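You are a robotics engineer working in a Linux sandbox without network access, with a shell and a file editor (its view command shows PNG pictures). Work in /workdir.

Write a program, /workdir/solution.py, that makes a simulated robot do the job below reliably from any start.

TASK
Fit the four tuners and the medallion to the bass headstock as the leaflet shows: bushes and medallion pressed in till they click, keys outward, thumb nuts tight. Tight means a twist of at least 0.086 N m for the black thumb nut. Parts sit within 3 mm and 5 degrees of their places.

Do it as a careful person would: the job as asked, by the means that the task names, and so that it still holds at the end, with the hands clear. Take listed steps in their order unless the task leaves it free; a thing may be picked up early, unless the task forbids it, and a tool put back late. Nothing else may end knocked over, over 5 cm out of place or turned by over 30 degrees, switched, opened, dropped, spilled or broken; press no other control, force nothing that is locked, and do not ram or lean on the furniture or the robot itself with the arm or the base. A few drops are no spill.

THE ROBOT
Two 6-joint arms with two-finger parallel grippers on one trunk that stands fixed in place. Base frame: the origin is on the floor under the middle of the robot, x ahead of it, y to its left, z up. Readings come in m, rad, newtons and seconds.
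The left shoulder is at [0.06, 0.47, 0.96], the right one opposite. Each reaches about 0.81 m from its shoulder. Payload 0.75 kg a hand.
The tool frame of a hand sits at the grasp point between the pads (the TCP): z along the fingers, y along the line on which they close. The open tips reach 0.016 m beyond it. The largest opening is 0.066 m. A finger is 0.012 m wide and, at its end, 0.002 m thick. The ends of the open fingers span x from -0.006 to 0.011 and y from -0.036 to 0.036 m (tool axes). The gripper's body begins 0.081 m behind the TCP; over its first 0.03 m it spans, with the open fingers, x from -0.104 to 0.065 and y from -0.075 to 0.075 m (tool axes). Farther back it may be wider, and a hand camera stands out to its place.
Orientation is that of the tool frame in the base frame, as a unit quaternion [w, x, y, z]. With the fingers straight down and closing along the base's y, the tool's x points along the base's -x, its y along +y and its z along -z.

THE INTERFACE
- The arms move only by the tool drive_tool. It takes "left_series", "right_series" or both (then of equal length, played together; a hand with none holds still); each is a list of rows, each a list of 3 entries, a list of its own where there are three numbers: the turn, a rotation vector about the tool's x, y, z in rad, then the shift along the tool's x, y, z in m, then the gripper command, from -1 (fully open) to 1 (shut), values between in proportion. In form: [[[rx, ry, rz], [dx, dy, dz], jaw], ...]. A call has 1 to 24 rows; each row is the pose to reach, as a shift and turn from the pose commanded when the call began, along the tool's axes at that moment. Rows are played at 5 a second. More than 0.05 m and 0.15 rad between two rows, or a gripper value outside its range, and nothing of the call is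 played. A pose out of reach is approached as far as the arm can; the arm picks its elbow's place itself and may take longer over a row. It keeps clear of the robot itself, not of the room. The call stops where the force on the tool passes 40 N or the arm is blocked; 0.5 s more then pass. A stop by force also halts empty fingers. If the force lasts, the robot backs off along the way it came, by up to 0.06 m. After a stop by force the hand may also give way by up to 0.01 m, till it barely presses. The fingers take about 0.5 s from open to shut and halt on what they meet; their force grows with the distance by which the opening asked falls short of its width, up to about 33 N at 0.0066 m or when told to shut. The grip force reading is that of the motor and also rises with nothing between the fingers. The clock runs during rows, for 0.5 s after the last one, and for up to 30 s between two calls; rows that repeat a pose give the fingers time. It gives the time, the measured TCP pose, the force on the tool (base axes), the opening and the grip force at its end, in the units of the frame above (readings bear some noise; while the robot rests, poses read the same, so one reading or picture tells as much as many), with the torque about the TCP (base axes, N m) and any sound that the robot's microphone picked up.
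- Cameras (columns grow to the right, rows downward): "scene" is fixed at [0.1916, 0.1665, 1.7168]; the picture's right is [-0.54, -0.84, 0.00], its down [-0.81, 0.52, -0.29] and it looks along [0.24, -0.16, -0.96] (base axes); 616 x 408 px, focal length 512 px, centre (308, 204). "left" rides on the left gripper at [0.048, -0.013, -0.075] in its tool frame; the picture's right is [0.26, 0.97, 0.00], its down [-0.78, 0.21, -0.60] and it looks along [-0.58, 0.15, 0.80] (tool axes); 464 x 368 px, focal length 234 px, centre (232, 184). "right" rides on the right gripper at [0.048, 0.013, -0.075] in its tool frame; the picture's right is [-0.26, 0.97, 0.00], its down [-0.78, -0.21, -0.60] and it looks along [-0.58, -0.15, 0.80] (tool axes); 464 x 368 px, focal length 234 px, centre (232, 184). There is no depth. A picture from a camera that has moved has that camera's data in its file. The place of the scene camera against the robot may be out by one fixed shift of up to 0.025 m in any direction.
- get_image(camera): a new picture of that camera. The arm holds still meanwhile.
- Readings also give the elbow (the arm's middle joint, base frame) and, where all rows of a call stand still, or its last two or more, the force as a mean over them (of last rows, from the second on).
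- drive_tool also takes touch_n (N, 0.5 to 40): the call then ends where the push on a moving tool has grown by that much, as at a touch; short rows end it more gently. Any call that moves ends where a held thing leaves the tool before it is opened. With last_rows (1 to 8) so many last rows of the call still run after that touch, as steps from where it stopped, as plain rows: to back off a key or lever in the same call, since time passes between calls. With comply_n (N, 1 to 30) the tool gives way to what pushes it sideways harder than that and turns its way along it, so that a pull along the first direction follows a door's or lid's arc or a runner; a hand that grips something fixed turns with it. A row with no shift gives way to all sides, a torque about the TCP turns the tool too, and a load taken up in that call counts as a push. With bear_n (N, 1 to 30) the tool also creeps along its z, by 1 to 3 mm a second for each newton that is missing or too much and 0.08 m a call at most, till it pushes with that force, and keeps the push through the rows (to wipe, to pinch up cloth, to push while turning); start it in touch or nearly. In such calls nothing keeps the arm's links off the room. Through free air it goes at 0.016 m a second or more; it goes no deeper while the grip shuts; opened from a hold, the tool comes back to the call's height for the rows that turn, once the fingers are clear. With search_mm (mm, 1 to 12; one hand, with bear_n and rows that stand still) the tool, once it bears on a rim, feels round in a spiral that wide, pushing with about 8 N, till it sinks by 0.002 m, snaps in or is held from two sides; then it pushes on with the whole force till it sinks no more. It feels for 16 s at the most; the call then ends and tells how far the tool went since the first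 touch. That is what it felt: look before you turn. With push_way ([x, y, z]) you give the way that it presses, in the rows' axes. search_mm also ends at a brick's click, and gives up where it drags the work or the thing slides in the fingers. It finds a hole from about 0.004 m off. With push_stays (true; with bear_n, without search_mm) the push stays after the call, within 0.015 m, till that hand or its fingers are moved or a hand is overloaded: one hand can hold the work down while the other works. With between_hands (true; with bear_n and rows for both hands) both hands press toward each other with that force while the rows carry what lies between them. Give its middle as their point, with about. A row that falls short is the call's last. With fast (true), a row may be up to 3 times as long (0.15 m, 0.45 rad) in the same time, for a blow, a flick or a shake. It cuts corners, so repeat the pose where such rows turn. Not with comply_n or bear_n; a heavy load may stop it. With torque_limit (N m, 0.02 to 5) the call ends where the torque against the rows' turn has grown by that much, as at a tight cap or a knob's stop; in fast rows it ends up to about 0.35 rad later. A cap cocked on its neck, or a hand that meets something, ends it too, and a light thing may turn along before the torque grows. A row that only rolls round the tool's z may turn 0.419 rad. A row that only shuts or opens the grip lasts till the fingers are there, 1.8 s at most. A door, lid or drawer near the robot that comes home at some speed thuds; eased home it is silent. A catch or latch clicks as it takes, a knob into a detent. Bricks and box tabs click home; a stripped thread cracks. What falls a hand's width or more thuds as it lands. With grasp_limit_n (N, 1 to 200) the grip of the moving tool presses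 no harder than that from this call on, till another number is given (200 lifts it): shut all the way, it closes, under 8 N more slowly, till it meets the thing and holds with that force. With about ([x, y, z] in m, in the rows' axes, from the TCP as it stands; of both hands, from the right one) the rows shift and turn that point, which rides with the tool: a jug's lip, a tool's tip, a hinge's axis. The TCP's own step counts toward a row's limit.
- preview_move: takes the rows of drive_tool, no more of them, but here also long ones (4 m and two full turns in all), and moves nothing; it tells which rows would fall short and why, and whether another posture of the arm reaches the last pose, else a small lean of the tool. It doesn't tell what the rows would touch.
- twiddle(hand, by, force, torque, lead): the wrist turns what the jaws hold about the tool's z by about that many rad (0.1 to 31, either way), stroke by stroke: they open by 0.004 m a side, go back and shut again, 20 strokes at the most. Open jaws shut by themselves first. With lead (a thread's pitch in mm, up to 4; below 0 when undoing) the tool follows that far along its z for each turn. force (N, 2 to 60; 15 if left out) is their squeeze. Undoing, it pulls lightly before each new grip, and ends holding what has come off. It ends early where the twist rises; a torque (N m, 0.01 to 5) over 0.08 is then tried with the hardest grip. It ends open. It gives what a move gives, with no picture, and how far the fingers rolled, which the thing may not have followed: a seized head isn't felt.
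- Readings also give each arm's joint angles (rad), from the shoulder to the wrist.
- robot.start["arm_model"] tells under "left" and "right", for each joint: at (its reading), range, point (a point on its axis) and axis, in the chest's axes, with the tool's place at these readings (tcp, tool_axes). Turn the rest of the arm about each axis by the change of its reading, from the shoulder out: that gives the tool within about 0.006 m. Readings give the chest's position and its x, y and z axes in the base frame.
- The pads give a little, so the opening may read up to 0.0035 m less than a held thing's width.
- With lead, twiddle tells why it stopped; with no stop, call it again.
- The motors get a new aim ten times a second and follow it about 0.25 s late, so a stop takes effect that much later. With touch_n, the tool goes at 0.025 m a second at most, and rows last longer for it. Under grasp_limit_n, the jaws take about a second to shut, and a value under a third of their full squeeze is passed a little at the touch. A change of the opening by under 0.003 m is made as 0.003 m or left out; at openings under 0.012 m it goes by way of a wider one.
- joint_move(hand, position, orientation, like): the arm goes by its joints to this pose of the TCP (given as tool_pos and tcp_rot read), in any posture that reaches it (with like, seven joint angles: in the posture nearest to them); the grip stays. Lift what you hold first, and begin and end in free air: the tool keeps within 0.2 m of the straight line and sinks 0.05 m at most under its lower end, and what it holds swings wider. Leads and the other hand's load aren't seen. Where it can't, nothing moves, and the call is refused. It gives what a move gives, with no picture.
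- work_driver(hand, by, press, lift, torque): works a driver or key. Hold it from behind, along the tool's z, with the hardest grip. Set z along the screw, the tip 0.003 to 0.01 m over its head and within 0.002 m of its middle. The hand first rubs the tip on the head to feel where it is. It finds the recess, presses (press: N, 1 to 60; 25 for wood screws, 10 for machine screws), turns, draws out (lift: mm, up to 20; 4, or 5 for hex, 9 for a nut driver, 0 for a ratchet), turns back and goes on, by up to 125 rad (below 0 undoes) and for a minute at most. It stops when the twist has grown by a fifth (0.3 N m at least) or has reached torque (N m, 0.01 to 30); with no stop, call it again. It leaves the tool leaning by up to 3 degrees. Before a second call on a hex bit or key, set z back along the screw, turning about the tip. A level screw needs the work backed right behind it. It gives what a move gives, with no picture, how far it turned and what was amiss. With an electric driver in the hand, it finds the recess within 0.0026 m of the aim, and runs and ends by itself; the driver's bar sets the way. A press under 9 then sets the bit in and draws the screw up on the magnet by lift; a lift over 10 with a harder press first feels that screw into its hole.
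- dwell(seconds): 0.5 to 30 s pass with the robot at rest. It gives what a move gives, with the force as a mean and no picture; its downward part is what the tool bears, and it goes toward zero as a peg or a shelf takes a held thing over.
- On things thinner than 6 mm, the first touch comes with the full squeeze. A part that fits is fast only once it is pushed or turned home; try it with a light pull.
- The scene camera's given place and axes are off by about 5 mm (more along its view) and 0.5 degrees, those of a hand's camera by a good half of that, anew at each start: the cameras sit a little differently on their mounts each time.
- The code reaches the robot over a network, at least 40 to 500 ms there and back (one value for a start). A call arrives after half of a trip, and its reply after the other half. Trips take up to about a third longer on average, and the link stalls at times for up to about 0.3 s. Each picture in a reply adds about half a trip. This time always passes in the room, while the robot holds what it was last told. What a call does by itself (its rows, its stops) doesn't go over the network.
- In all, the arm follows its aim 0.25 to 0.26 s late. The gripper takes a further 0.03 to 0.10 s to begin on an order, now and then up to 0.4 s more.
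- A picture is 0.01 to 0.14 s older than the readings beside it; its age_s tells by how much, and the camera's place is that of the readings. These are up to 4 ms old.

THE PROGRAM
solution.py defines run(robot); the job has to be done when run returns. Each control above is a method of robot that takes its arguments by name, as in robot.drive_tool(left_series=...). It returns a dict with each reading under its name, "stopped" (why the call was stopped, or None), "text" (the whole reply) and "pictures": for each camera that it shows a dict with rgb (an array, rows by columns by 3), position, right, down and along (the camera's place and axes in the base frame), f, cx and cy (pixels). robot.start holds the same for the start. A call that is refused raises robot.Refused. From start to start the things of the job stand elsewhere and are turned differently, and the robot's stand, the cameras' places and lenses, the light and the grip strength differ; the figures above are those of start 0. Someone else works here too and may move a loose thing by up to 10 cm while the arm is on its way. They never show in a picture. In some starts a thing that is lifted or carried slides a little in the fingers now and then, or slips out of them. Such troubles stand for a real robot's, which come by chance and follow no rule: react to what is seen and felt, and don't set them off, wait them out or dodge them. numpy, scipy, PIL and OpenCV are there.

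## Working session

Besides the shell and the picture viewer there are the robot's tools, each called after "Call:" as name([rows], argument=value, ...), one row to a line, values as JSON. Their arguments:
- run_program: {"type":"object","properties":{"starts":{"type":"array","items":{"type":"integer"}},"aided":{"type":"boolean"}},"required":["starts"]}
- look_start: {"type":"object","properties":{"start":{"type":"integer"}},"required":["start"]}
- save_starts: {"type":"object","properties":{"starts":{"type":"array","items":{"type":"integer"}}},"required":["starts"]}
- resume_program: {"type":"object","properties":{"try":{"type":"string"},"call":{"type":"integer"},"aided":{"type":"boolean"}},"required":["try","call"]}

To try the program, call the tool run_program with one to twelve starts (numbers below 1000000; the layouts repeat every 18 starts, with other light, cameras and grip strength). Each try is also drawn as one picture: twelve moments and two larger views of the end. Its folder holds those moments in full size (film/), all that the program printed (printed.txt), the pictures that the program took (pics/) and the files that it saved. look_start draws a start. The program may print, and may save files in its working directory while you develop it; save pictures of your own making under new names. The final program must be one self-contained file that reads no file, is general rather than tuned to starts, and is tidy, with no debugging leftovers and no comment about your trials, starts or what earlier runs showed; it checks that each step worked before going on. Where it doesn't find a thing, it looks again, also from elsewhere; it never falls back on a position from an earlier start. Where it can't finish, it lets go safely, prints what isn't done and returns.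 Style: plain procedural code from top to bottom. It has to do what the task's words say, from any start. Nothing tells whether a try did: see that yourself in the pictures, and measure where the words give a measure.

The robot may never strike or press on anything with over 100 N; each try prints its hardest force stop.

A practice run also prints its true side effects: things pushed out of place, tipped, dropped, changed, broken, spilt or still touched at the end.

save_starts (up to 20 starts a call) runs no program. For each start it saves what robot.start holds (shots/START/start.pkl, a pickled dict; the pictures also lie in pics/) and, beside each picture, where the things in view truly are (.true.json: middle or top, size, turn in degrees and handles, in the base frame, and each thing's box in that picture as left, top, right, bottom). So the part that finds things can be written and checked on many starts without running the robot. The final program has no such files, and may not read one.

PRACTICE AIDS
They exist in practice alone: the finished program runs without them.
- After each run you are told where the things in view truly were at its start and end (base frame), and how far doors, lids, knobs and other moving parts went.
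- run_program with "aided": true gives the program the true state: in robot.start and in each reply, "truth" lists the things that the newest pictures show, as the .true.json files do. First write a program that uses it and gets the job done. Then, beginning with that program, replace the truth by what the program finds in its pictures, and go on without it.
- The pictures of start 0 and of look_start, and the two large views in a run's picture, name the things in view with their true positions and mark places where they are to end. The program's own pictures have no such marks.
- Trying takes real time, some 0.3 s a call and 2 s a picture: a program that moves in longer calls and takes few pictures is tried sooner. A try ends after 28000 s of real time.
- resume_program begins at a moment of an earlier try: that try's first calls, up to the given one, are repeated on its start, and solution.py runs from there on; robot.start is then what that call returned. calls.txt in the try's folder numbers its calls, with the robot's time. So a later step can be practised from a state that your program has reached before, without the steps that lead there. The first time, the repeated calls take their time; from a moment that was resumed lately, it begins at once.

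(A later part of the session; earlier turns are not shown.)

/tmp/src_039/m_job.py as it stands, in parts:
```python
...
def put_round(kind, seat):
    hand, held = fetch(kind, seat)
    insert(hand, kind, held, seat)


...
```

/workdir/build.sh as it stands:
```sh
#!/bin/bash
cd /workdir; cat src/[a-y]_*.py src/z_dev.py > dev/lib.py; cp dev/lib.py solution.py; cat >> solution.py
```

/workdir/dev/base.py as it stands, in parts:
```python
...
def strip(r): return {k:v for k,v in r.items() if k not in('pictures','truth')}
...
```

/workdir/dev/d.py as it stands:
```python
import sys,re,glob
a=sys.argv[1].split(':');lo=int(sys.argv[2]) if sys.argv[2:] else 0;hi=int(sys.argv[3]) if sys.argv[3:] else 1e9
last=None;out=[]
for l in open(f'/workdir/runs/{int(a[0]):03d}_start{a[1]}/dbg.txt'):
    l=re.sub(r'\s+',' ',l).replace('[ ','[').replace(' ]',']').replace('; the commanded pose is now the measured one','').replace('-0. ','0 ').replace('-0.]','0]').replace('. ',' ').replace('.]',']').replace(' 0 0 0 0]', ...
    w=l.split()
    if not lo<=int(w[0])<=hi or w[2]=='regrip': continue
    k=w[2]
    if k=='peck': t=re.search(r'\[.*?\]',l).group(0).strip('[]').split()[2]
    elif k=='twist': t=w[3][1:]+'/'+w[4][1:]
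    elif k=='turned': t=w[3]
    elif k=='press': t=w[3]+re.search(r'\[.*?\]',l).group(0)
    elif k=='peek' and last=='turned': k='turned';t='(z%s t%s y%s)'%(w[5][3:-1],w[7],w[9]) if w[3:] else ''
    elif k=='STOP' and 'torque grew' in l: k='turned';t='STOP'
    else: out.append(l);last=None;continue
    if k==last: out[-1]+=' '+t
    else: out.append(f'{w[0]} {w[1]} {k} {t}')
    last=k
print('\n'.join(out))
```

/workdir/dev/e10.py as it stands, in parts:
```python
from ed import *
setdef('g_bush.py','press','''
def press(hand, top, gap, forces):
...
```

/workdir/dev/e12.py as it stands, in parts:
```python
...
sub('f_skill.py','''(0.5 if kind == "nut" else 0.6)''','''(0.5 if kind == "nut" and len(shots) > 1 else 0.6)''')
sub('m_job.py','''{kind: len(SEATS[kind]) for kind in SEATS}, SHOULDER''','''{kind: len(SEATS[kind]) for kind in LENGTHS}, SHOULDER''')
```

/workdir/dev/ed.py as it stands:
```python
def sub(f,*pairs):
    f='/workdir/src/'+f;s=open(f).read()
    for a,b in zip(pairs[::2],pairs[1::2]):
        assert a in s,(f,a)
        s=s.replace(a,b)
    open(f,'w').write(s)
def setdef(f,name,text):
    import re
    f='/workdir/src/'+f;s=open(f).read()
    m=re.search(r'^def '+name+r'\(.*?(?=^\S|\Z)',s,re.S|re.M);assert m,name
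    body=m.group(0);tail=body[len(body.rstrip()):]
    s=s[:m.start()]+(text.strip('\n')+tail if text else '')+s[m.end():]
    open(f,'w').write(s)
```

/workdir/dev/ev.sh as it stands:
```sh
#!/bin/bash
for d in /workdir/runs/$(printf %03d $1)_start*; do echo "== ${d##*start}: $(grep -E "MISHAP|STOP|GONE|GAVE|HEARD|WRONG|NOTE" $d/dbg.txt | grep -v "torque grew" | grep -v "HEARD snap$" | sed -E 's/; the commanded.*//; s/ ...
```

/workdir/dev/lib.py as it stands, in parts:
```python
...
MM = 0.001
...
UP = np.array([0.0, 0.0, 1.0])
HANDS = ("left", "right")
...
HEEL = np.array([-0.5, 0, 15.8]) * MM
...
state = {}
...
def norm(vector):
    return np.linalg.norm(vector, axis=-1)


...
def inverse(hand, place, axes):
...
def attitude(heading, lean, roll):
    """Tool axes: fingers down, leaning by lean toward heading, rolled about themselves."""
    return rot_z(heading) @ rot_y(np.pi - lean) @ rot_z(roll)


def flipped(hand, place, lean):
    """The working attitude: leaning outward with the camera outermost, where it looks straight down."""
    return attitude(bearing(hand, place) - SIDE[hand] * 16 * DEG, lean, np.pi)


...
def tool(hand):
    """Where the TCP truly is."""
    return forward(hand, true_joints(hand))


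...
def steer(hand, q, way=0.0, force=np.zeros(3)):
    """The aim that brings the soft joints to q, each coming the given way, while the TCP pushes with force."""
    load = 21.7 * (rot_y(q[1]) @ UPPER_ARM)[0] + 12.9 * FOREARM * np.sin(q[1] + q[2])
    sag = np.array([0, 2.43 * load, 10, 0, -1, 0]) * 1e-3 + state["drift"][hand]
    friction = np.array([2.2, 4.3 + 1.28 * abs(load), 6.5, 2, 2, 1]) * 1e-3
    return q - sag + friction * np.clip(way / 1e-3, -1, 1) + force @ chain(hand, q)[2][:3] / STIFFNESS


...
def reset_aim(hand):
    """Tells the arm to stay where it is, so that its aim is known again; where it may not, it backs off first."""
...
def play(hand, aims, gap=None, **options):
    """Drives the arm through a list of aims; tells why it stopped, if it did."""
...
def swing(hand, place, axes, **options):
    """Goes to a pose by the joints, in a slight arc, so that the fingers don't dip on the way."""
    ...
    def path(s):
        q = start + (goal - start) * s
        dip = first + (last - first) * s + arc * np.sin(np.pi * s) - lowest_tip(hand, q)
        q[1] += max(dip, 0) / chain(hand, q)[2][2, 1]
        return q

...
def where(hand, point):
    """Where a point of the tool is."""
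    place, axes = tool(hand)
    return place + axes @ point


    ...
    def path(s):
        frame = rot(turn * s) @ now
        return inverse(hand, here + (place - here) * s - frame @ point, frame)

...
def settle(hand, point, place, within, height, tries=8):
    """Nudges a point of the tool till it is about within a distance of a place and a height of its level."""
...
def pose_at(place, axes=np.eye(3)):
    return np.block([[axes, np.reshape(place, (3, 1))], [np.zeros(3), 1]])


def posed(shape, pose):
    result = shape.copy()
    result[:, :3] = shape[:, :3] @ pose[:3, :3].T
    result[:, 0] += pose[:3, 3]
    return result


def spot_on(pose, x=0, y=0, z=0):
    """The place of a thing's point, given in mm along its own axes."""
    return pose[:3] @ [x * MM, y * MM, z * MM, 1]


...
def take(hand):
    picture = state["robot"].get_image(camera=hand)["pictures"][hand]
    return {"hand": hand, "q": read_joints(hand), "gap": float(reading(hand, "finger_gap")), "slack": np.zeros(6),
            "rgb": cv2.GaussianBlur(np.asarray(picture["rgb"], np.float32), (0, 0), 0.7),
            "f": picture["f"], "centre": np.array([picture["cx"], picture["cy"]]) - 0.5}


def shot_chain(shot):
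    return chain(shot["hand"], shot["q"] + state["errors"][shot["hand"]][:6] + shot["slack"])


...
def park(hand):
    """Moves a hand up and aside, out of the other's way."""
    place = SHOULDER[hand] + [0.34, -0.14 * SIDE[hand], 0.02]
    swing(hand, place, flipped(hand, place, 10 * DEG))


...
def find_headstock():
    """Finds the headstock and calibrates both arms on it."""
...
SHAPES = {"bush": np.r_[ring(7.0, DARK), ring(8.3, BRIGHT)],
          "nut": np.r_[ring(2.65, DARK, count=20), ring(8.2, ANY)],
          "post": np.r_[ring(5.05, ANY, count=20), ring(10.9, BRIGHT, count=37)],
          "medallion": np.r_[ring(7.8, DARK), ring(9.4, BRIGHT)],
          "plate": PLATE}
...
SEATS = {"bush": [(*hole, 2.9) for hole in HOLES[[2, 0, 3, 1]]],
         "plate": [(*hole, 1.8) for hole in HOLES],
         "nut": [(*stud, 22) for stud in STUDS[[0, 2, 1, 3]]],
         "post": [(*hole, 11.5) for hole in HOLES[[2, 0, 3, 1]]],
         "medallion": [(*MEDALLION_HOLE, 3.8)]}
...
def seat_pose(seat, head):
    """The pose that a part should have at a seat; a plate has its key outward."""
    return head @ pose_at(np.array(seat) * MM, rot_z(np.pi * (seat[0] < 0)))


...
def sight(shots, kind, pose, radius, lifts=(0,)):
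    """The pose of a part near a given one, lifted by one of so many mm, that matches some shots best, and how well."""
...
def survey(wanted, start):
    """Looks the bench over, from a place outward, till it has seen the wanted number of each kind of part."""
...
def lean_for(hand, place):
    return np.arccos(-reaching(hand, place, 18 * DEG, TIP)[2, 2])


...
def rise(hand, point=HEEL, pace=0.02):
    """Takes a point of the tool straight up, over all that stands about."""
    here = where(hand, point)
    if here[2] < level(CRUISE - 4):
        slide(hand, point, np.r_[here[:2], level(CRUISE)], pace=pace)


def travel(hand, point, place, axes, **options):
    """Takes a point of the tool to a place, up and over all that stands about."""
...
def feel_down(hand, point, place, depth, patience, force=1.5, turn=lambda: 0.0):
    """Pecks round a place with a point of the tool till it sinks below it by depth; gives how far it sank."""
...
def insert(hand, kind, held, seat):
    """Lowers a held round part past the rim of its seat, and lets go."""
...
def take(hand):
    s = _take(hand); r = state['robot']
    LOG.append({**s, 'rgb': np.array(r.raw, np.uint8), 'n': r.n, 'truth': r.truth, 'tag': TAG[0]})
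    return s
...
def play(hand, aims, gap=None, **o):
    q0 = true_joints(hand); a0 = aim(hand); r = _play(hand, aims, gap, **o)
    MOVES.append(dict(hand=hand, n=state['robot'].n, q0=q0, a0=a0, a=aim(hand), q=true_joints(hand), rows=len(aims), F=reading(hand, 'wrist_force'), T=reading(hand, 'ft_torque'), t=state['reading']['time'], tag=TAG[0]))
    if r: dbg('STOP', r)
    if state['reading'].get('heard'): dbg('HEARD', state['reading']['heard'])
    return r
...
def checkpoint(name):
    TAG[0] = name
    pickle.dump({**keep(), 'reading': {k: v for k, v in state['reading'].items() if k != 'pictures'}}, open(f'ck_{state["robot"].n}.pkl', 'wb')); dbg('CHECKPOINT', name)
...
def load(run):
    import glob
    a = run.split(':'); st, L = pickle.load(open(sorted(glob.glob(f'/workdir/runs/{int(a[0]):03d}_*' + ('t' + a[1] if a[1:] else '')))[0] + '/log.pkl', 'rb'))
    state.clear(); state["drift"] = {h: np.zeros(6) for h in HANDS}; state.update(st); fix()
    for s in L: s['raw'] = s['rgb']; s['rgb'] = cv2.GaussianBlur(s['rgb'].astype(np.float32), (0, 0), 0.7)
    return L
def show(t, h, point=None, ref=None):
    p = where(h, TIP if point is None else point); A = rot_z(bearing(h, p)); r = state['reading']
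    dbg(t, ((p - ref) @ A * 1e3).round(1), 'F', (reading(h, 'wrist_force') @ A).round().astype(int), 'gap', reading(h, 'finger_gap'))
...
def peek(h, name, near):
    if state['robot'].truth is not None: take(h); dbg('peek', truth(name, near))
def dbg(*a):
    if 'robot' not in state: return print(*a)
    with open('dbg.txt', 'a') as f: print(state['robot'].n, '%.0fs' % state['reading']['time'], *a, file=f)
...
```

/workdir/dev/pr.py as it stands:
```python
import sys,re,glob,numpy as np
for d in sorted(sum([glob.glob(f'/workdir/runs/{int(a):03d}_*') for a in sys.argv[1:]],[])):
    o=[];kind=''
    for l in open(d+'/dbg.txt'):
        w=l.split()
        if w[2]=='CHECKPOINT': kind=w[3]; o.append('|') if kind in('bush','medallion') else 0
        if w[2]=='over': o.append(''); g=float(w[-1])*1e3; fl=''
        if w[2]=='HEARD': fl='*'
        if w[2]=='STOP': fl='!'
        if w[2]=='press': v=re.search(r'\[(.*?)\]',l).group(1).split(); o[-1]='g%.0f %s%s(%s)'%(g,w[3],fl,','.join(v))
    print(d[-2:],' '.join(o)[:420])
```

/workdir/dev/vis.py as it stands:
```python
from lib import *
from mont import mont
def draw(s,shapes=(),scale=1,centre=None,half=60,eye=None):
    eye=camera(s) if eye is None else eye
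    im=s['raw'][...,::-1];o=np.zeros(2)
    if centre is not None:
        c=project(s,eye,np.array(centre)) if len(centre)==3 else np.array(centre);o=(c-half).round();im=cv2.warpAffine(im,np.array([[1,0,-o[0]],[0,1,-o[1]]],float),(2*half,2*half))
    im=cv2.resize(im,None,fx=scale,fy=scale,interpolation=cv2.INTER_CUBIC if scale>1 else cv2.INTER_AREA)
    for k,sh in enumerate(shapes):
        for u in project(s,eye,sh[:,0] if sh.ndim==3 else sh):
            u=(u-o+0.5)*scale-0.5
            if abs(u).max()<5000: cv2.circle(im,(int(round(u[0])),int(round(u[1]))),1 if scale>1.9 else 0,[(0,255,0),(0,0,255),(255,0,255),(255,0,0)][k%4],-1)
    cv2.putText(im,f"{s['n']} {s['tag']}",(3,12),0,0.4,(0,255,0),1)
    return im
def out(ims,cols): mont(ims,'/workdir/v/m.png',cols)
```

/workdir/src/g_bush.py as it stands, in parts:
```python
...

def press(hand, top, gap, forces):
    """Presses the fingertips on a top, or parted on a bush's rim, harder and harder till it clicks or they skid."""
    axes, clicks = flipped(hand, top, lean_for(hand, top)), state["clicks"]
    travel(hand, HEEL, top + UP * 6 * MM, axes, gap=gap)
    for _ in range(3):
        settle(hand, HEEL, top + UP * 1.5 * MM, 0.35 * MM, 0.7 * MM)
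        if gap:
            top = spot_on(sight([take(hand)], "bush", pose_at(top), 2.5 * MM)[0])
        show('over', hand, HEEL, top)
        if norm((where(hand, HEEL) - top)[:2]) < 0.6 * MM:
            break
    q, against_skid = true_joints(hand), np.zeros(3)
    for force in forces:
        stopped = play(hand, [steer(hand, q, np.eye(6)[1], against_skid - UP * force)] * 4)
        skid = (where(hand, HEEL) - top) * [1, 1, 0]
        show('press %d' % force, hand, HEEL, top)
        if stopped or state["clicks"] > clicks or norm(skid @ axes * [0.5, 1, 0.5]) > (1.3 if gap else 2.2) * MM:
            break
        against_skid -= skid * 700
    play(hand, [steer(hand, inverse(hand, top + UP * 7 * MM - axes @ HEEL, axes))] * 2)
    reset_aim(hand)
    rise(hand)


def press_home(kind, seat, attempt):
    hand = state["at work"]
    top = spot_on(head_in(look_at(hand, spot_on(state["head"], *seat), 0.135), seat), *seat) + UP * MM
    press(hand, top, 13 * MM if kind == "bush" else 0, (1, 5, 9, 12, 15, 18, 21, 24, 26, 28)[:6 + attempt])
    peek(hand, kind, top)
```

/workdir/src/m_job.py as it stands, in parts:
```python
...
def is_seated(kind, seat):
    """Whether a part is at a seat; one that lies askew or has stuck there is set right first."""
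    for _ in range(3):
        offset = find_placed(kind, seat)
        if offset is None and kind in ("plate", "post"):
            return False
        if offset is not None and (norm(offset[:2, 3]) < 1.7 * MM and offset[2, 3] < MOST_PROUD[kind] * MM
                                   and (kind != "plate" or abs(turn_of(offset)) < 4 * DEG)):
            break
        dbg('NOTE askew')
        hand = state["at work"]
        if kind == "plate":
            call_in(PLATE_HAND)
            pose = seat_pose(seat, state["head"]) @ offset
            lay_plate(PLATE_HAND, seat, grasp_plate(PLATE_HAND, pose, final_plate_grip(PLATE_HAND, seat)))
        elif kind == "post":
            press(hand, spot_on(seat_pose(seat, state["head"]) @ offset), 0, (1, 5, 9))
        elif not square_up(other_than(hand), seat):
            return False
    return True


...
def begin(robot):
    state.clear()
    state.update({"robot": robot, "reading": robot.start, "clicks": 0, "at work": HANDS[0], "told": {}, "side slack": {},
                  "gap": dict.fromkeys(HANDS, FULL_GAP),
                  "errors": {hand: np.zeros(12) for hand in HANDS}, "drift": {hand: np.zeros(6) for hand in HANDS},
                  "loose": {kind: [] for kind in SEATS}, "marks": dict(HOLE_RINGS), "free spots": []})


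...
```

Call:
resume_program(try="050_start28", call=309)

```text
start 28: the program ran to its end; ended at 1279 s after 566 calls; force stops 0; side effects: none; picture: runs/051_start28/film.png
truly, at the start (base frame, m): tuner plate middle [0.452, 0.125, 0.746], turned -86.0 degrees; geared string post middle [0.441, -0.069, 0.769], turned -90.0 degrees; tuner plate middle [0.443, 0.311, 0.746], turned -107.0 degrees; geared string post middle [0.441, -0.123, 0.769], turned -90.0 degrees; tuner plate middle [0.557, 0.202, 0.746], turned -80.0 degrees; geared string post middle [0.441, -0.177, 0.769], turned -90.0 degrees; tuner plate middle [0.583, 0.346, 0.746], turned -77.0 degrees; geared string post middle [0.441, -0.231, 0.769], turned -90.0 degrees; brass bush middle [0.361, 0.18, 0.757], turned -90.0 degrees; black thumb nut middle [0.361, -0.07, 0.766], turned -90.0 degrees; brass bush middle [0.361, 0.129, 0.757], turned -86.0 degrees; black thumb nut middle [0.361, -0.12, 0.766], turned -90.0 degrees; brass bush middle [0.361, 0.08, 0.757], turned -90.0 degrees; black thumb nut middle [0.361, -0.17, 0.766], turned -90.0 degrees; brass bush middle [0.354, 0.045, 0.757], turned -94.0 degrees; black thumb nut middle [0.361, -0.22, 0.766], turned -90.0 degrees
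truly, at the end (base frame, m): tuner plate middle [0.452, 0.125, 0.746], turned -86.0 degrees; geared string post middle [0.441, -0.069, 0.769], turned -90.0 degrees; geared string post middle [0.441, -0.123, 0.769], turned -90.0 degrees; geared string post middle [0.441, -0.177, 0.769], turned -90.0 degrees; geared string post middle [0.441, -0.231, 0.769], turned -90.0 degrees; black thumb nut middle [0.361, -0.07, 0.766], turned -90.0 degrees; brass bush middle [0.554, 0.088, 0.78], turned -85.0 degrees; black thumb nut middle [0.361, -0.12, 0.766], turned -90.0 degrees; brass bush middle [0.512, 0.038, 0.78], turned -82.0 degrees; black thumb nut middle [0.361, -0.17, 0.766], turned -90.0 degrees; brass bush middle [0.354, 0.045, 0.757], turned -94.0 degrees; black thumb nut middle [0.361, -0.22, 0.766], turned -90.0 degrees; round blue medallion middle [0.361, -0.02, 0.757], turned -90.0 degrees; tuner leaflet middle [0.74, 0.048, 0.873], turned -92.0 degrees; black wound coil middle [0.527, 0.478, 0.746], turned -94.0 degrees; cream wound coil middle [0.587, 0.478, 0.746], turned -87.0 degrees
```

```bash
cd /workdir && ls runs | tail -1; python dev/d.py 51:28 | grep TEST | cut -d' ' -f4- | sed 's/0\.01/1/' | paste - - - -
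```

```text
051_start28
0 20 [-0.4 0.9 -0.3] 12 ok	1 20 [-1.3 0.4 -0.7] 133 ok	2 20 [-3.5 0.3 -2.5] 156 ok	3 20 [0.9 0.6 -0.4] 146 ok
4 20 [0.6 0.3 -0.3] 122 ok	5 20 [0.2 1.1 -0.3] 135 ok	6 20 [-1.6 0.6 -0.4] 143 ok	7 20 [-3.2 0.3 -2.7] 161 ok
8 20 [-1.4 0.7 -0.3] 122 ok	9 20 [-1.6 -0.2 -0.2] 133 ok	10 20 [-0.3 0.4 -0.3] 143 ok	11 20 [-3 0.5 -2.6] 161 ok
12 20 [1.1 1.3 -0.5] 12 ok	13 20 [-0.4 0.7 -0.2] 133 ok	14 20 [-2.2 0.4 -1.5] 146 ok	15 20 [-2.9 0.4 -2.4] 161 ok
16 20 [-0.8 1.2 -0.4] 13 ok	17 20 [0.6 0.5 -0.3] 125 ok	18 20 [-3.5 0.2 -1.9] 148 ok	19 20 [-0.9 0.1 -2] 104 ok
20 20 [0 1.4 -0.4] 125 ok	21 20 [-0.2 0.8 -0.4] 125 ok	22 20 [-0.3 0.6 -0.3] 138 ok	23 20 [-0.4 0 -0.2] 148 ok
24 20 [-2.7 0.7 -0.7] 127 ok	25 20 [-0.4 0.6 -0.4] 125 ok	26 20 [-2.1 0.4 -0.6] 138 ok	27 20 [-3.4 0.4 -2.5] 161 ok
28 20 [-0.3 0.8 -0.1] 125 ok	29 20 [0.6 1.1 -0.3] 135 ok	30 20 [-2 -0.4 -0.5] 135 ok	31 20 [0.5 0.5 -0.4] 146 ok
32 20 [-0.6 -1.6 -2.5] 125 ok	33 20 [-1.2 0.9 -0.5] 135 ok	34 20 [0.2 0.8 -0.3] 135 ok	35 20 [-3.3 0.5 -2.6] 161 ok
36 20 [1 0.8 0] 125 ok	37 20 [-0.7 -0.4 -0.4] 135 ok	38 20 [-0.7 0.3 -0.6] 135 ok	39 20 [-2 1 -2.6] 161 ok
40 20 [-1.4 -1.7 -2.6] 125 ok	41 20 [-0.4 0.4 -0.5] 125 ok	42 20 [-0.3 0.1 -0.6] 138 ok	43 20 [0.1 -0.1 -0.7] 146 ok
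44 20 [-0.4 -0.1 -0.5] 127 ok	45 20 [-0.4 0.4 -0.3] 125 ok	46 20 [-1.3 0 -0.6] 135 ok	47 20 [-4.4 0.6 -2.7] 159 ok
```

```bash
cd /workdir && cat > dev/u16.py <<'E'
import sys,re,glob,numpy as np
R=[]
for d in sorted(sum([glob.glob(f'/workdir/runs/{int(a):03d}_*') for a in sys.argv[1:]],[])):
    kind='';cur=None
    for l in open(d+'/dbg.txt'):
        w=l.split()
        if w[2]=='CHECKPOINT': kind=w[3]
        if kind!='bush': continue
        if w[2]=='placed' and 'yaw' in l: cur=dict(d=d[-11:].replace('_start',':').strip('/'),yaw=float(w[-1]),t=w[-3],r='',f=0); R.append(cur)
        if cur is None: continue
        if w[2]=='press' or (w[2]=='SEEN' and w[3]!='over'):
            cur['f']=int(w[3]); v=[float(x) for x in re.search(r'\[(.*?)\]',l).group(1).split()]
            if abs(v[1])>1.7: cur['r']+='s'
        if w[2]=='HEARD': cur['r']+='*'
        if w[2]=='STOP' and 'limit' in l: cur['r']+='!'
R=[r for r in R if r['f']]
print(len(R),' '.join(f"{r['yaw']:.0f}:{r['f']}{r['r']}"+(f"({r['d']})" if '!' in r['r'] else '') for r in sorted(R,key=lambda r:r['yaw'])))
E
python dev/u16.py 37 39 41 46 47 48; grep -l "passed its limit" runs/0[34]*/dbg.txt | while read f; do echo -n "$f: "; grep "passed its limit" $f | sed -E 's/^([0-9]+) .*limit at ([0-9]+) N.*/\1:\2/' | tr '\n' ' '; echo; done; python dev/pr.py 48
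```

```text
174 -137:18* -121:12* -98:12* -95:18* -95:6s* -92:12ss* -92:12* -91:6* -91:12* -91:12* -90:12s* -90:18s*s -90:6s* -89:12* -89:28!(039:1) -89:12* -89:12* -89:6* -89:12s -89:15* -88:18sss* -88:18* -88:9* -88:9 -87:12* -87:18* -87:12* -87:12* -87:18*s -87:12* -87:12* -87:18* -86:18!s(037:3) -86:12s* -86:18ssss* -86:12* -86:18* -86:18* -86:18* -86:18* -86:12* -85:12* -85:12* -85:18* -85:12* -85:12* -85:18* -84:18* -84:12* -84:6* -84:12* -84:12* -84:12* -84:12* -84:9s -83:6* -83:22* -83:12* -83:12s -83:12* -83:12* -83:18!(047:24) -83:12* -82:12* -82:12* -82:12s* -82:12* -82:12* -82:12* -82:22 -82:12* -82:12* -82:22 -82:12* -82:12* -82:21!(048:28) -81:12* -81:12* -81:12*s -81:12* -81:12* -81:12* -81:22 -81:12* -81:22* -81:12* -81:12* -81:12* -81:12* -81:24 -81:9* -81:21 -81:9* -81:9* -81:9* -80:12* -80:12* -80:12* -80:12* -80:6* -80:12* -80:12* -80:22 -80:22 -80:12* -80:9s -80:12* -79:12* -79:12ssss* -79:22* -79:12* -79:12s!s*(039:11) -79:12* -79:22ss* -79:12!(039:17) -79:12* -79:12* -79:22* -79:12* -79:25 -79:21 -79:9* -78:6ss* -78:12* -78:12* -78:12* -78:12* -78:12* -78:22 -78:22 -78:26 -77:12* -77:6* -77:18* -77:12* -77:25* -77:12* -77:9* -77:9* -76:12* -76:12* -76:18s -76:6* -76:15* -76:15* -76:9* -76:12* -75:12* -75:18* -74:12sssssssssssss!s*(037:1) -74:18ssss* -74:18* -74:12s -74:22s -74:12* -74:18* -74:12s -74:21 -73:6* -73:18* -72:9* -71:6s* -71:18* -70:12* -70:12* -70:12* -70:12* -69:12* -68:12ss* -68:9* -66:22* -65:15!s(048:28) -64:12* -62:12*
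runs/037_start1/dbg.txt: 360:40 
runs/037_start3/dbg.txt: 160:40 
runs/037_start4/dbg.txt: 1057:40 1057:40 
runs/039_start1/dbg.txt: 154:598 
runs/039_start11/dbg.txt: 206:40 
runs/039_start17/dbg.txt: 615:40 
runs/041_start1/dbg.txt: 956:60 
runs/041_start17/dbg.txt: 444:40 935:40 
runs/047_start24/dbg.txt: 326:40 
runs/048_start25/dbg.txt: 1628:44 
runs/048_start28/dbg.txt: 235:58 266:425 
runs/049_start25/dbg.txt: 439:40 
runs/049_start28/dbg.txt: 261:45 292:40 437:423 471:40 537:112 
23 | g13 18*(-0.7,-0.3,-1.2) |   g13 9(-1.7,-2.5,-3.1)  g13 9*(-1.,-0.3,-1.3) | g13 12*(-0.6,-0.4,-1.5) |  g13 15*(-0.3,0.9,-0.5) | g0 9*(0.1,0.3,-0.9)
25 | g13 21(-1.1,0.5,-1.9)  g13 24(-1.2,0.2,-2.1) g13 26(-0.9,0.5,-1.9)  g13 15*(-0.3,0.,-2.1) |  g13 9(-2.,-3.7,-4.9) g13 9*(-0.1,0.1,-2.4) |   g13 9*(-1.5,-0.3,-1.7) | g13 9*(-0.1,-0.5,-1.3)
26 | g13 18*(-1.1,-0.2,-3.5) | g13 12*(-1.1,-0.5,-3.2) | g13 21(-1.2,0.8,-2.9) g13 9*(-2.,0.,-3.) |  g13 21(-0.9,0.5,-3.)  g13 12*(-0.5,0.,-2.6) | g0 12*(0.3,-0.1,-0.1)
27 |  g13 9(-0.5,1.6,-2.5)  g13 18*(-0.2,0.4,-1.3) |   g13 12*(0.1,0.,-1.2) |   g13 9*(-0.3,-0.,-0.8) | g13 9*(0.7,-0.4,-0.7) | g0 15*(-0.3,-0.,-1.6)
28 |  g14 12*(-0.3,0.2,-1.2) | g13 9*(-0.5,0.2,-1.2) |  g13 21!(-1.3,0.6,-0.2) g12 15!(-13.7,27.,2.2) g13 12*(-0.2,1.,-1.) |  g13 15*(-0.7,0.3,-0.7) | g0 12*(0.,0.2,-0.8)
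29 |  g13 9*(-0.,-0.8,-0.7) |  g13 9*(-0.3,-0.1,-0.7) |  g13 9*(-0.3,-0.1,-0.8) |  g13 12*(0.1,0.6,-0.5) | g0 9*(-1.1,-0.2,-0.5)
```

```bash
cd /workdir && cat > dev/u17.py <<'E'
import sys,re; sys.path.insert(0,'dev')
from vis import *
for st in (25,24,20,18):
    L={s['n']:s for s in load(f'47:{st}')}; o=''
    for l in open(f'runs/047_start{st}/dbg.txt'):
        w=l.split()
        if w[2]=='HEARD': o+='*'
        if w[2]=='SEEN':
            s=L[int(w[0])]; p,A,_=shot_chain(s); p=p+A@HEEL
            T=min([t for t in s['truth'] if 'bush' in t['name']],key=lambda t:norm(t['centre']-p))
            r=np.array([float(x) for x in re.findall(r'\[(.*?)\]',l)[1].split()]); F=re.findall(r'\[(.*?)\]',l)[2].split()
            if w[3]=='over': o+='\n%d '%st
            elif w[3]=='1': r0=r; o+='(%.1f,%.1f)t%d '%(*r[:2],T['tilt'])
            else: o+='%s/%s(%.1f,%.1f)t%d '%(w[3],F[2],*(r-r0)[:2],T['tilt'])
    print(o,end='')
E
python dev/u17.py
```

```text
25 (-0.2,-0.5)t0 6/8(-1.5,0.2)t3 12/16(-2.1,0.2)t7 *18/22(-3.5,0.4)t0 
25 (0.8,-0.5)t0 6/6(-1.4,0.0)t4 12/14(-2.6,-2.4)t6 
25 (0.2,0.4)t0 6/8(-1.0,-0.4)t2 12/16(-1.6,0.2)t6 18/23(-2.3,0.0)t6 22/26(-2.9,-0.9)t6 25/31(-3.0,-1.0)t6 
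25 (-0.7,-0.1)t0 6/8(-1.8,0.0)t8 12/14(-1.6,-2.6)t6 
25 (-0.6,0.2)t0 6/8(-0.4,0.0)t4 12/17(-0.3,0.1)t4 18/25(-0.4,0.1)t4 22/30(-0.4,-0.1)t4 *25/29(-0.8,0.1)t1 
25 (0.2,0.9)t3 6/10(-0.6,-0.1)t4 12/18(-0.7,-0.1)t4 18/24(-0.7,-0.1)t5 22/32(-0.7,-0.1)t5 
25 (0.0,0.1)t0 6/10(-0.3,0.1)t2 *12/18(-0.4,0.4)t0 
25 (0.2,-0.1)t0 6/10(-0.3,0.0)t1 *12/17(-0.1,-0.2)t0 
24 (-0.9,0.4)t0 6/10(-0.1,0.2)t2 *12/16(-0.2,0.4)t0 
24 (-0.3,0.2)t0 6/9(-0.2,0.1)t1 12/18(-0.6,0.3)t4 *18/20(-0.5,0.4)t0 
24 (-0.8,-0.0)t1 6/13(-0.1,0.4)t2 *12/18(-0.2,0.1)t0 
24 (-0.2,0.2)t1 6/9(-0.5,0.2)t6 12/18(-1.2,0.2)t3 18/-1(-0.4,0.4)t0 
20 (-0.1,-0.1)t0 6/10(-0.4,0.1)t2 *12/15(-0.3,0.2)t1 
20 (-0.1,0.1)t0 6/11(0.0,0.5)t2 *12/17(-0.4,0.7)t0 
20 (-0.2,-0.4)t0 6/10(-0.1,0.1)t2 *12/17(0.0,0.3)t0 
20 (-0.4,-0.0)t0 6/10(-0.5,0.1)t1 *12/15(-0.7,0.5)t1 
18 (-0.4,0.1)t0 6/8(0.1,-0.2)t1 12/16(-0.4,0.0)t5 *18/20(-0.5,-0.9)t1 
18 (0.2,0.1)t0 6/9(-1.0,-0.1)t1 12/14(-1.0,0.0)t1 18/21(-0.9,-0.1)t3 *22/24(-0.7,-0.2)t1 
18 (0.7,0.1)t0 6/11(-0.1,0.1)t1 *12/16(0.2,0.1)t1 
18 (0.3,0.3)t0 6/11(-0.9,-0.1)t6 12/16(-1.1,-0.1)t6 18/22(-1.1,-0.1)t6 22/28(-1.0,0.1)t5 
18 (-0.9,0.3)t0 *6/11(0.0,0.5)t0 
```

```bash
cd /workdir/dev && cat > e14.py <<'E'
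from ed import *
setdef('g_bush.py','press','''
def press(hand, top, gap, forces):
    """Sets the fingertips on a top, or parted on a bush's rim, and gives short pushes till it clicks.

    A bush cocks under a lasting push, so the fingers lift off and start afresh after each.
    """
    clicks = state["clicks"]
    travel(hand, HEEL, top + UP * 5 * MM, flipped(hand, top, lean_for(hand, top)), gap=gap)
    for force in forces:
        for _ in range(3):
            if gap:
                top = spot_on(sight([take(hand)], "bush", pose_at(top), 2.5 * MM)[0])
            settle(hand, HEEL, top + UP * 1.5 * MM, 0.4 * MM, 0.8 * MM)
            feel_down(hand, HEEL, top, 4 * MM, 2)
            place, axes = tool(hand)
            show('over', hand, HEEL, top)
            if not gap or norm((where(hand, HEEL) - top) * [1, 1, 0] @ axes * [0.6, 1, 0.6]) < 0.6 * MM:
                break
        q = inverse(hand, place - UP * MM, axes)
        play(hand, [steer(hand, q, np.eye(6)[1], -UP * force)] * 2 + [steer(hand, q)])
        show('press %d' % force, hand, HEEL, top)
        peek(hand, 'bush', top)
        play(hand, [steer(hand, inverse(hand, top + UP * 5 * MM - axes @ HEEL, axes))] * 2)
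        if state["clicks"] > clicks:
            break
    reset_aim(hand)
    rise(hand)
''')
sub('g_bush.py','(1, 5, 9, 12, 15, 18, 21, 24, 26, 28)[:6 + attempt]','np.minimum(np.r_[9:15:1.5] + 3 * attempt, 28)')
sub('m_job.py','0, (1, 5, 9))','0, (5, 9))')
E
python e14.py; cd ..; cat > dev/x_b.py <<'E'

def _run(robot):
    begin(robot)
    for hand in HANDS: reset_aim(hand)
    for hand in HANDS: park(hand)
    find_headstock()
    survey({'bush': 4}, np.array([0.36, 0.1, 0.75]))
    for seat in SEATS['bush']:
        checkpoint('bush'); c = state['clicks']; put_round('bush', seat)
        for attempt in (1, 2, 3):
            if state['clicks'] == c and is_seated('bush', seat): press_home('bush', seat, attempt)
        state["marks"][seat[:2]] = posed(SHAPES['bush'], seat_pose(seat, np.eye(4)))
    swing('left', np.array([0.2, 0.6, 1.1]), attitude(0.7, 0.2, np.pi)); take('left')
E
./build.sh < dev/x_b.py; cat > dev/pj.py <<'E'
import sys,re,glob,numpy as np
for d in sorted(sum([glob.glob(f'/workdir/runs/{int(a):03d}_*') for a in sys.argv[1:]],[])):
    o='';last='';fl='';n=0
    for l in open(d+'/dbg.txt'):
        w=l.split(); V=lambda: np.array([float(x) for x in re.search(r'\[(.*?)\]',l).group(1).split()])
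        if w[2]=='CHECKPOINT' and w[3] in('bush','medallion'): o+='| '
        if w[2]=='over': v0=V(); fl=''; n+=1
        if w[2]=='HEARD': fl='*'
        if w[2]=='STOP' and 'limit' in l: o+='!'
        if w[2]=='press': o+='%s%s%s'%('.'*(n-1),w[3],fl)+(' ' if fl else '(%.1f,%.1f,%.1f>%.1f,%.1f)'%(*v0,*(V()-v0)[:2])); n=0
        if w[2]=='peek' and last=='press' and not fl and w[3:]: o+='t'+w[-3]+' '
        last=w[2]
    print(d.split('start')[1],o[:600])
E
```

```text
(no output)
```

Call:
run_program(starts=[28,25,26,23,1], aided=true)

```text
start 28: the program crashed; ended at 407 s after 335 calls; force stops 1, the hardest at 100 N; side effects: none; picture: runs/052_start28/film.png
truly, at the start (base frame, m): tuner plate middle [0.452, 0.125, 0.746], turned -86.0 degrees; geared string post middle [0.441, -0.069, 0.769], turned -90.0 degrees; tuner plate middle [0.443, 0.311, 0.746], turned -107.0 degrees; geared string post middle [0.441, -0.123, 0.769], turned -90.0 degrees; tuner plate middle [0.557, 0.202, 0.746], turned -80.0 degrees; geared string post middle [0.441, -0.177, 0.769], turned -90.0 degrees; tuner plate middle [0.583, 0.346, 0.746], turned -77.0 degrees; geared string post middle [0.441, -0.231, 0.769], turned -90.0 degrees; brass bush middle [0.361, 0.18, 0.757], turned -90.0 degrees; black thumb nut middle [0.361, -0.07, 0.766], turned -90.0 degrees; brass bush middle [0.361, 0.129, 0.757], turned -86.0 degrees; black thumb nut middle [0.361, -0.12, 0.766], turned -90.0 degrees; brass bush middle [0.361, 0.08, 0.757], turned -90.0 degrees; black thumb nut middle [0.361, -0.17, 0.766], turned -90.0 degrees; brass bush middle [0.354, 0.045, 0.757], turned -94.0 degrees; black thumb nut middle [0.361, -0.22, 0.766], turned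 -90.0 degrees
truly, at the end (base frame, m): tuner plate middle [0.452, 0.125, 0.746], turned -86.0 degrees; geared string post middle [0.441, -0.069, 0.769], turned -90.0 degrees; geared string post middle [0.441, -0.123, 0.769], turned -90.0 degrees; geared string post middle [0.441, -0.177, 0.769], turned -90.0 degrees; geared string post middle [0.441, -0.231, 0.769], turned -90.0 degrees; brass bush middle [0.512, 0.108, 0.78], turned -97.0 degrees; black thumb nut middle [0.361, -0.07, 0.766], turned -90.0 degrees; black thumb nut middle [0.361, -0.12, 0.766], turned -90.0 degrees; brass bush middle [0.512, 0.038, 0.78], turned -71.0 degrees; black thumb nut middle [0.361, -0.17, 0.766], turned -90.0 degrees; brass bush middle [0.554, 0.018, 0.78], turned -83.0 degrees; black thumb nut middle [0.361, -0.22, 0.766], turned -90.0 degrees; round blue medallion middle [0.361, -0.02, 0.757], turned -90.0 degrees; red jumper middle [0.461, 0.484, 0.748], turned -78.0 degrees
Traceback (most recent call last):
  File "solution.py", line 1555, in run
    try: _run(robot)
         ~~~~^^^^^^^
  File "solution.py", line 1619, in _run
    swing('left', np.array([0.2, 0.6, 1.1]), attitude(0.7, 0.2, np.pi)); take('left')
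    ~~~~~^^^^^^^^^^^^^^^^^^^^^^^^^^^^^^^^^^^^^^^^^^^^^^^^^^^^^^^^^^^^^^
  File "solution.py", line 235, in swing
    follow(hand, path, 0.044, 0.15, **options)
    ~~~~~~^^^^^^^^^^^^^^^^^^^^^^^^^^^^^^^^^^^^
  File "solution.py", line 213, in follow
    raise RuntimeError(f"the {hand} hand is not where it was sent")
RuntimeError: the left hand is not where it was sent

start 25: the program crashed; ended at 489 s after 362 calls; force stops 0; side effects: none; picture: runs/052_start25/film.png
truly, at the start (base frame, m): tuner plate middle [0.465, 0.181, 0.746], turned -120.0 degrees; geared string post middle [0.441, -0.069, 0.769], turned -90.0 degrees; tuner plate middle [0.447, 0.325, 0.746], turned -121.0 degrees; geared string post middle [0.441, -0.123, 0.769], turned -90.0 degrees; tuner plate middle [0.573, 0.219, 0.746], turned -92.0 degrees; geared string post middle [0.441, -0.177, 0.769], turned -90.0 degrees; tuner plate middle [0.607, 0.351, 0.746], turned -84.0 degrees; geared string post middle [0.441, -0.231, 0.769], turned -90.0 degrees; brass bush middle [0.352, 0.193, 0.757], turned -78.0 degrees; black thumb nut middle [0.361, -0.07, 0.766], turned -90.0 degrees; brass bush middle [0.368, 0.143, 0.757], turned -92.0 degrees; black thumb nut middle [0.361, -0.12, 0.766], turned -90.0 degrees; brass bush middle [0.361, 0.08, 0.757], turned -90.0 degrees; black thumb nut middle [0.361, -0.17, 0.766], turned -90.0 degrees; brass bush middle [0.361, 0.03, 0.757], turned -90.0 degrees; black thumb nut middle [0.361, -0.22, 0.766], turned -90.0 degrees
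truly, at the end (base frame, m): tuner plate middle [0.465, 0.181, 0.746], turned -120.0 degrees; geared string post middle [0.441, -0.069, 0.769], turned -90.0 degrees; tuner plate middle [0.447, 0.325, 0.746], turned -121.0 degrees; geared string post middle [0.441, -0.177, 0.769], turned -90.0 degrees; tuner plate middle [0.607, 0.351, 0.746], turned -84.0 degrees; geared string post middle [0.441, -0.231, 0.769], turned -90.0 degrees; brass bush middle [0.512, 0.108, 0.78], turned -80.0 degrees; black thumb nut middle [0.361, -0.07, 0.766], turned -90.0 degrees; black thumb nut middle [0.361, -0.12, 0.766], turned -90.0 degrees; brass bush middle [0.512, 0.038, 0.78], turned -82.0 degrees; black thumb nut middle [0.361, -0.17, 0.766], turned -90.0 degrees; brass bush middle [0.554, 0.018, 0.78], turned -83.0 degrees; black thumb nut middle [0.361, -0.22, 0.766], turned -90.0 degrees; round blue medallion middle [0.361, -0.02, 0.757], turned -90.0 degrees; red jumper middle [0.461, 0.484, 0.748], turned -78.0 degrees
Traceback (most recent call last):
  File "solution.py", line 1555, in run
    try: _run(robot)
         ~~~~^^^^^^^
  File "solution.py", line 1619, in _run
    swing('left', np.array([0.2, 0.6, 1.1]), attitude(0.7, 0.2, np.pi)); take('left')
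    ~~~~~^^^^^^^^^^^^^^^^^^^^^^^^^^^^^^^^^^^^^^^^^^^^^^^^^^^^^^^^^^^^^^
  File "solution.py", line 235, in swing
    follow(hand, path, 0.044, 0.15, **options)
    ~~~~~~^^^^^^^^^^^^^^^^^^^^^^^^^^^^^^^^^^^^
  File "solution.py", line 213, in follow
    raise RuntimeError(f"the {hand} hand is not where it was sent")
RuntimeError: the left hand is not where it was sent

start 26: the program crashed; ended at 476 s after 353 calls; force stops 0; side effects: none; picture: runs/052_start26/film.png
truly, at the start (base frame, m): tuner plate middle [0.454, 0.121, 0.746], turned -86.0 degrees; geared string post middle [0.441, -0.069, 0.769], turned -90.0 degrees; tuner plate middle [0.47, 0.325, 0.746], turned -85.0 degrees; geared string post middle [0.441, -0.123, 0.769], turned -90.0 degrees; tuner plate middle [0.569, 0.184, 0.746], turned -78.0 degrees; geared string post middle [0.441, -0.177, 0.769], turned -90.0 degrees; tuner plate middle [0.58, 0.338, 0.746], turned -94.0 degrees; geared string post middle [0.441, -0.231, 0.769], turned -90.0 degrees; brass bush middle [0.361, 0.18, 0.757], turned -90.0 degrees; black thumb nut middle [0.361, -0.07, 0.766], turned -90.0 degrees; brass bush middle [0.36, 0.115, 0.757], turned -75.0 degrees; black thumb nut middle [0.361, -0.12, 0.766], turned -90.0 degrees; brass bush middle [0.361, 0.08, 0.757], turned -90.0 degrees; black thumb nut middle [0.361, -0.17, 0.766], turned -90.0 degrees; brass bush middle [0.355, 0.015, 0.757], turned -95.0 degrees; black thumb nut middle [0.361, -0.22, 0.766], turned -90.0 degrees
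truly, at the end (base frame, m): tuner plate middle [0.454, 0.121, 0.746], turned -86.0 degrees; geared string post middle [0.441, -0.069, 0.769], turned -90.0 degrees; tuner plate middle [0.47, 0.325, 0.746], turned -85.0 degrees; tuner plate middle [0.569, 0.184, 0.746], turned -78.0 degrees; tuner plate middle [0.58, 0.338, 0.746], turned -94.0 degrees; geared string post middle [0.441, -0.231, 0.769], turned -90.0 degrees; brass bush middle [0.512, 0.108, 0.78], turned -68.0 degrees; black thumb nut middle [0.361, -0.07, 0.766], turned -90.0 degrees; brass bush middle [0.554, 0.088, 0.78], turned -61.0 degrees; black thumb nut middle [0.361, -0.12, 0.766], turned -90.0 degrees; brass bush middle [0.512, 0.038, 0.78], turned -82.0 degrees; black thumb nut middle [0.361, -0.17, 0.766], turned -90.0 degrees; brass bush middle [0.554, 0.018, 0.78], turned -81.0 degrees; black thumb nut middle [0.361, -0.22, 0.766], turned -90.0 degrees
Traceback (most recent call last):
  File "solution.py", line 1555, in run
    try: _run(robot)
         ~~~~^^^^^^^
  File "solution.py", line 1619, in _run
    swing('left', np.array([0.2, 0.6, 1.1]), attitude(0.7, 0.2, np.pi)); take('left')
    ~~~~~^^^^^^^^^^^^^^^^^^^^^^^^^^^^^^^^^^^^^^^^^^^^^^^^^^^^^^^^^^^^^^
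  File "solution.py", line 235, in swing
    follow(hand, path, 0.044, 0.15, **options)
    ~~~~~~^^^^^^^^^^^^^^^^^^^^^^^^^^^^^^^^^^^^
  File "solution.py", line 213, in follow
    raise RuntimeError(f"the {hand} hand is not where it was sent")
RuntimeError: the left hand is not where it was sent

start 23: the program crashed; ended at 244 s after 141 calls; force stops 0; side effects: none; picture: runs/052_start23/film.png
truly, at the start (base frame, m): tuner plate middle [0.449, 0.16, 0.746], turned -105.0 degrees; geared string post middle [0.441, -0.069, 0.769], turned -90.0 degrees; tuner plate middle [0.372, 0.328, 0.746], turned -75.0 degrees; geared string post middle [0.441, -0.123, 0.769], turned -90.0 degrees; tuner plate middle [0.568, 0.216, 0.746], turned -83.0 degrees; geared string post middle [0.441, -0.177, 0.769], turned -90.0 degrees; tuner plate middle [0.503, 0.332, 0.746], turned -78.0 degrees; geared string post middle [0.441, -0.231, 0.769], turned -90.0 degrees; brass bush middle [0.361, 0.18, 0.757], turned -90.0 degrees; black thumb nut middle [0.361, -0.07, 0.766], turned -90.0 degrees; brass bush middle [0.361, 0.13, 0.757], turned -90.0 degrees; black thumb nut middle [0.361, -0.12, 0.766], turned -90.0 degrees; brass bush middle [0.361, 0.08, 0.757], turned -90.0 degrees; black thumb nut middle [0.361, -0.17, 0.766], turned -90.0 degrees; brass bush middle [0.361, 0.03, 0.757], turned -90.0 degrees; black thumb nut middle [0.361, -0.22, 0.766], turned -90.0 degrees
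truly, at the end (base frame, m): tuner plate middle [0.487, 0.069, 0.746], turned -107.0 degrees; geared string post middle [0.441, -0.069, 0.769], turned -90.0 degrees; geared string post middle [0.441, -0.123, 0.769], turned -90.0 degrees; tuner plate middle [0.568, 0.216, 0.746], turned -83.0 degrees; geared string post middle [0.441, -0.177, 0.769], turned -90.0 degrees; geared string post middle [0.441, -0.231, 0.769], turned -90.0 degrees; brass bush middle [0.512, 0.108, 0.781], turned -86.0 degrees; black thumb nut middle [0.361, -0.07, 0.766], turned -90.0 degrees; brass bush middle [0.361, 0.13, 0.757], turned -90.0 degrees; black thumb nut middle [0.361, -0.12, 0.766], turned -90.0 degrees; brass bush middle [0.361, 0.08, 0.757], turned -90.0 degrees; black thumb nut middle [0.361, -0.17, 0.766], turned -90.0 degrees; brass bush middle [0.361, 0.03, 0.757], turned -90.0 degrees; black thumb nut middle [0.361, -0.22, 0.766], turned -90.0 degrees; round blue medallion middle [0.361, -0.02, 0.757], turned -90.0 degrees; tuner leaflet middle [0.745, -0.027, 0.873], turned -91.0 degrees
Traceback (most recent call last):
  File "solution.py", line 1555, in run
    try: _run(robot)
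         ~~~~^^^^^^^
  File "solution.py", line 1617, in _run
    if state['clicks'] == c and is_seated('bush', seat): press_home('bush', seat, attempt)
                                                         ~~~~~~~~~~^^^^^^^^^^^^^^^^^^^^^^^
  File "solution.py", line 1119, in press_home
    press(hand, top, 13 * MM if kind == "bush" else 0, np.minimum(np.r_[9:15:1.5] + 3 * attempt, 28))
    ~~~~~^^^^^^^^^^^^^^^^^^^^^^^^^^^^^^^^^^^^^^^^^^^^^^^^^^^^^^^^^^^^^^^^^^^^^^^^^^^^^^^^^^^^^^^^^^^^
  File "solution.py", line 1099, in press
    settle(hand, HEEL, top + UP * 1.5 * MM, 0.4 * MM, 0.8 * MM)
    ~~~~~~^^^^^^^^^^^^^^^^^^^^^^^^^^^^^^^^^^^^^^^^^^^^^^^^^^^^^
  File "solution.py", line 273, in settle
    nudge(hand, point, miss, learning=0.25)
    ~~~~~^^^^^^^^^^^^^^^^^^^^^^^^^^^^^^^^^^
  File "solution.py", line 264, in nudge
    follow(hand, lambda s: q + change * s, 0.004, **options)
    ~~~~~~^^^^^^^^^^^^^^^^^^^^^^^^^^^^^^^^^^^^^^^^^^^^^^^^^^
  File "solution.py", line 210, in follow
    raise RuntimeError(stopped)
RuntimeError: stopped in row 4 (left hand): the held thing left the tool; the commanded pose is now the measured one

start 1: the program ran to its end; ended at 368 s after 291 calls; force stops 0; side effects: none; picture: runs/052_start1/film.png
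truly, at the start (base frame, m): tuner plate middle [0.461, 0.142, 0.746], turned -88.0 degrees; geared string post middle [0.441, -0.069, 0.769], turned -90.0 degrees; tuner plate middle [0.433, 0.295, 0.746], turned -68.0 degrees; geared string post middle [0.441, -0.123, 0.769], turned -90.0 degrees; tuner plate middle [0.568, 0.176, 0.746], turned -80.0 degrees; geared string post middle [0.441, -0.177, 0.769], turned -90.0 degrees; tuner plate middle [0.571, 0.329, 0.746], turned -76.0 degrees; geared string post middle [0.441, -0.231, 0.769], turned -90.0 degrees; brass bush middle [0.361, 0.18, 0.757], turned -91.0 degrees; black thumb nut middle [0.361, -0.07, 0.766], turned -90.0 degrees; brass bush middle [0.361, 0.13, 0.757], turned -90.0 degrees; black thumb nut middle [0.361, -0.12, 0.766], turned -90.0 degrees; brass bush middle [0.35, 0.097, 0.757], turned -88.0 degrees; black thumb nut middle [0.361, -0.17, 0.766], turned -90.0 degrees; brass bush middle [0.361, 0.03, 0.757], turned -90.0 degrees; black thumb nut middle [0.361, -0.22, 0.766], turned -90.0 degrees
truly, at the end (base frame, m): tuner plate middle [0.461, 0.142, 0.746], turned -88.0 degrees; tuner plate middle [0.433, 0.295, 0.746], turned -68.0 degrees; tuner plate middle [0.571, 0.329, 0.746], turned -76.0 degrees; geared string post middle [0.441, -0.231, 0.769], turned -90.0 degrees; black thumb nut middle [0.361, -0.07, 0.766], turned -90.0 degrees; black thumb nut middle [0.361, -0.12, 0.766], turned -90.0 degrees; black thumb nut middle [0.361, -0.17, 0.766], turned -90.0 degrees; black thumb nut middle [0.361, -0.22, 0.766], turned -90.0 degrees; steel pole piece middle [0.371, 0.597, 0.755], turned -90.0 degrees; steel pole piece middle [0.371, 0.639, 0.755], turned -90.0 degrees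; steel pole piece middle [0.371, 0.555, 0.755], turned -90.0 degrees; steel pole piece middle [0.371, 0.513, 0.755], turned -90.0 degrees; red jumper middle [0.461, 0.484, 0.748], turned -78.0 degrees
```

```bash
cd /workdir && python dev/pj.py 52; dev/ev.sh 52; python dev/d.py 48:25 1380 1712 | grep -vE " (sight|at |head|FETCH|held|askew|peek)" | sed -E 's/ [0-9]+s / /; s/hold \[[^]]*\]/hold/; s/ yaw.*//; s/0\.([0-9]{3})/\1/g' | awk '/ dab /{printf "(%s,%s) ",$3,$4; next} / peck /{n=NF; printf "%s..%s/%d; ",$3,$n,n-2; next} {print}' | cut -c1-330
```

```text
1 | 12(0.5,-0.2,1.0>0.1,0.1)t0 13* | 12* | 12* | 12* 
23 | 12(-0.1,-0.2,0.3>-0.6,-0.3)t0 13(0.2,-0.0,-0.1>-1.3,1.1)t8 
25 | 12(-0.3,0.4,-0.7>0.1,-0.1)t3 13(-0.3,-0.0,-0.7>0.0,-0.3)t0 15(-0.6,-0.2,-0.8>-0.2,-0.1)t1 16(-0.1,-0.4,-0.8>-0.3,0.0)t4 15(0.3,-0.0,-0.7>-0.1,0.1)t0 16* | 12* | 12* | 12* 
26 | 12(0.0,-0.4,-1.1>0.4,-0.1)t0 .13(0.4,0.4,-0.6>0.5,0.0)t1 15(-0.3,0.2,-1.3>-0.1,0.7)t5 16(-0.5,0.4,-0.8>-0.8,0.2)t6 15* | 12* | 12* | 12* 
28 | !12(-0.1,-0.0,0.2>-1.8,-4.9)t6 13(0.4,-0.4,0.3>-0.2,-0.1)t5 15(-0.8,0.1,-1.1>-1.8,-2.2)t6 16* | 12* | 12(-0.2,-0.2,1.0>-0.1,-0.2)t4 13* | 12* 
== 1: 
== 23: 141 STOP row 4 (left): left the tool|
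== 25: 
== 26: 
== 28: 109 STOP row 3 (left): 100 N |
0.6..-1.7/6; (2.2,0) -0.1..-1.4/8; (-2.2,0) 1.2..-2.4/7; (0,1) 2.4..-1.5/7; (0,-1) 2.4..-0.5/6; (3.3,0) 2.6..-1.6/8; (-3.3,0) 3.3..-9.6/17; 1454 HEARD pop
-9.9..-11.5/13; 1467 hold 0.74 tilt 23.9 gap 0214 [549, 084, 804] tilt 16
1471 hold 0.66 tilt 1.5 gap 0214 [555, 085, 818] tilt 9
1483 swing [0.8 1.5 -3] 0.45 [553, 085, 824] tilt 11
1485 hold 0.67 tilt 3.2 gap 0212 [551, 085, 814] tilt 7
(0,0) 0.4..-1.6/6; (1.1,0) -0.6..-1.5/6; (-1.1,0) 0.3..-1.5/7; (2.2,0) 0.8..-1.1/6; (-2.2,0) 1.3..-0.7/5; (0,1) 0.8..-0.6/6; (0,-1) 3.8..-1.5/9; (3.3,0) 7.5..26.3/4; (-3.3,0) -3.8..-11.8/6; 1574 MISHAP in insert
1578 hold 0.41 tilt 5.7 gap 0211 [545, 096, 826] tilt 15
1590 swing [-1.2 3 -12.6] 0.37 [545, 099, 843] tilt 13
1594 hold 0.51 tilt 3.7 gap 0211 [554, 0.1, 832] tilt 6
(0,0) 16.5..17.5/4; (1.1,0) 18.6..-3.1/16; 1628 MISHAP in insert
1632 hold 0.42 tilt 4.1 gap 0211 [556, 099, 831] tilt 10
1644 swing [-2.8 3 -13] 0.27 [552, 106, 834] tilt 13
1646 hold 0.37 tilt 1.2 gap 0211 [553, 097, 831] tilt 11
(0,0) 14.5..14.6/4; (1.1,0) 13.8..13.6/4; (-1.1,0) 12.6..12.3/4; (2.2,0) -9.9..-10.5/11; 1686 hold 0.34 tilt 37.0 gap 0211 [531, 093, 814] tilt 45
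1688 MISHAP in insert
1691 MISHAP in insert
1693 hold 0.03 tilt 2.3 gap 0211 [551, 106, 831] tilt 32
1705 swing [-4 3 24.6] 0.21 [547, 118, 831] tilt 47
1707 MISHAP in insert
1707 MISHAP the post does not go in
1709 MISHAP the left hand is not where it was sent
```

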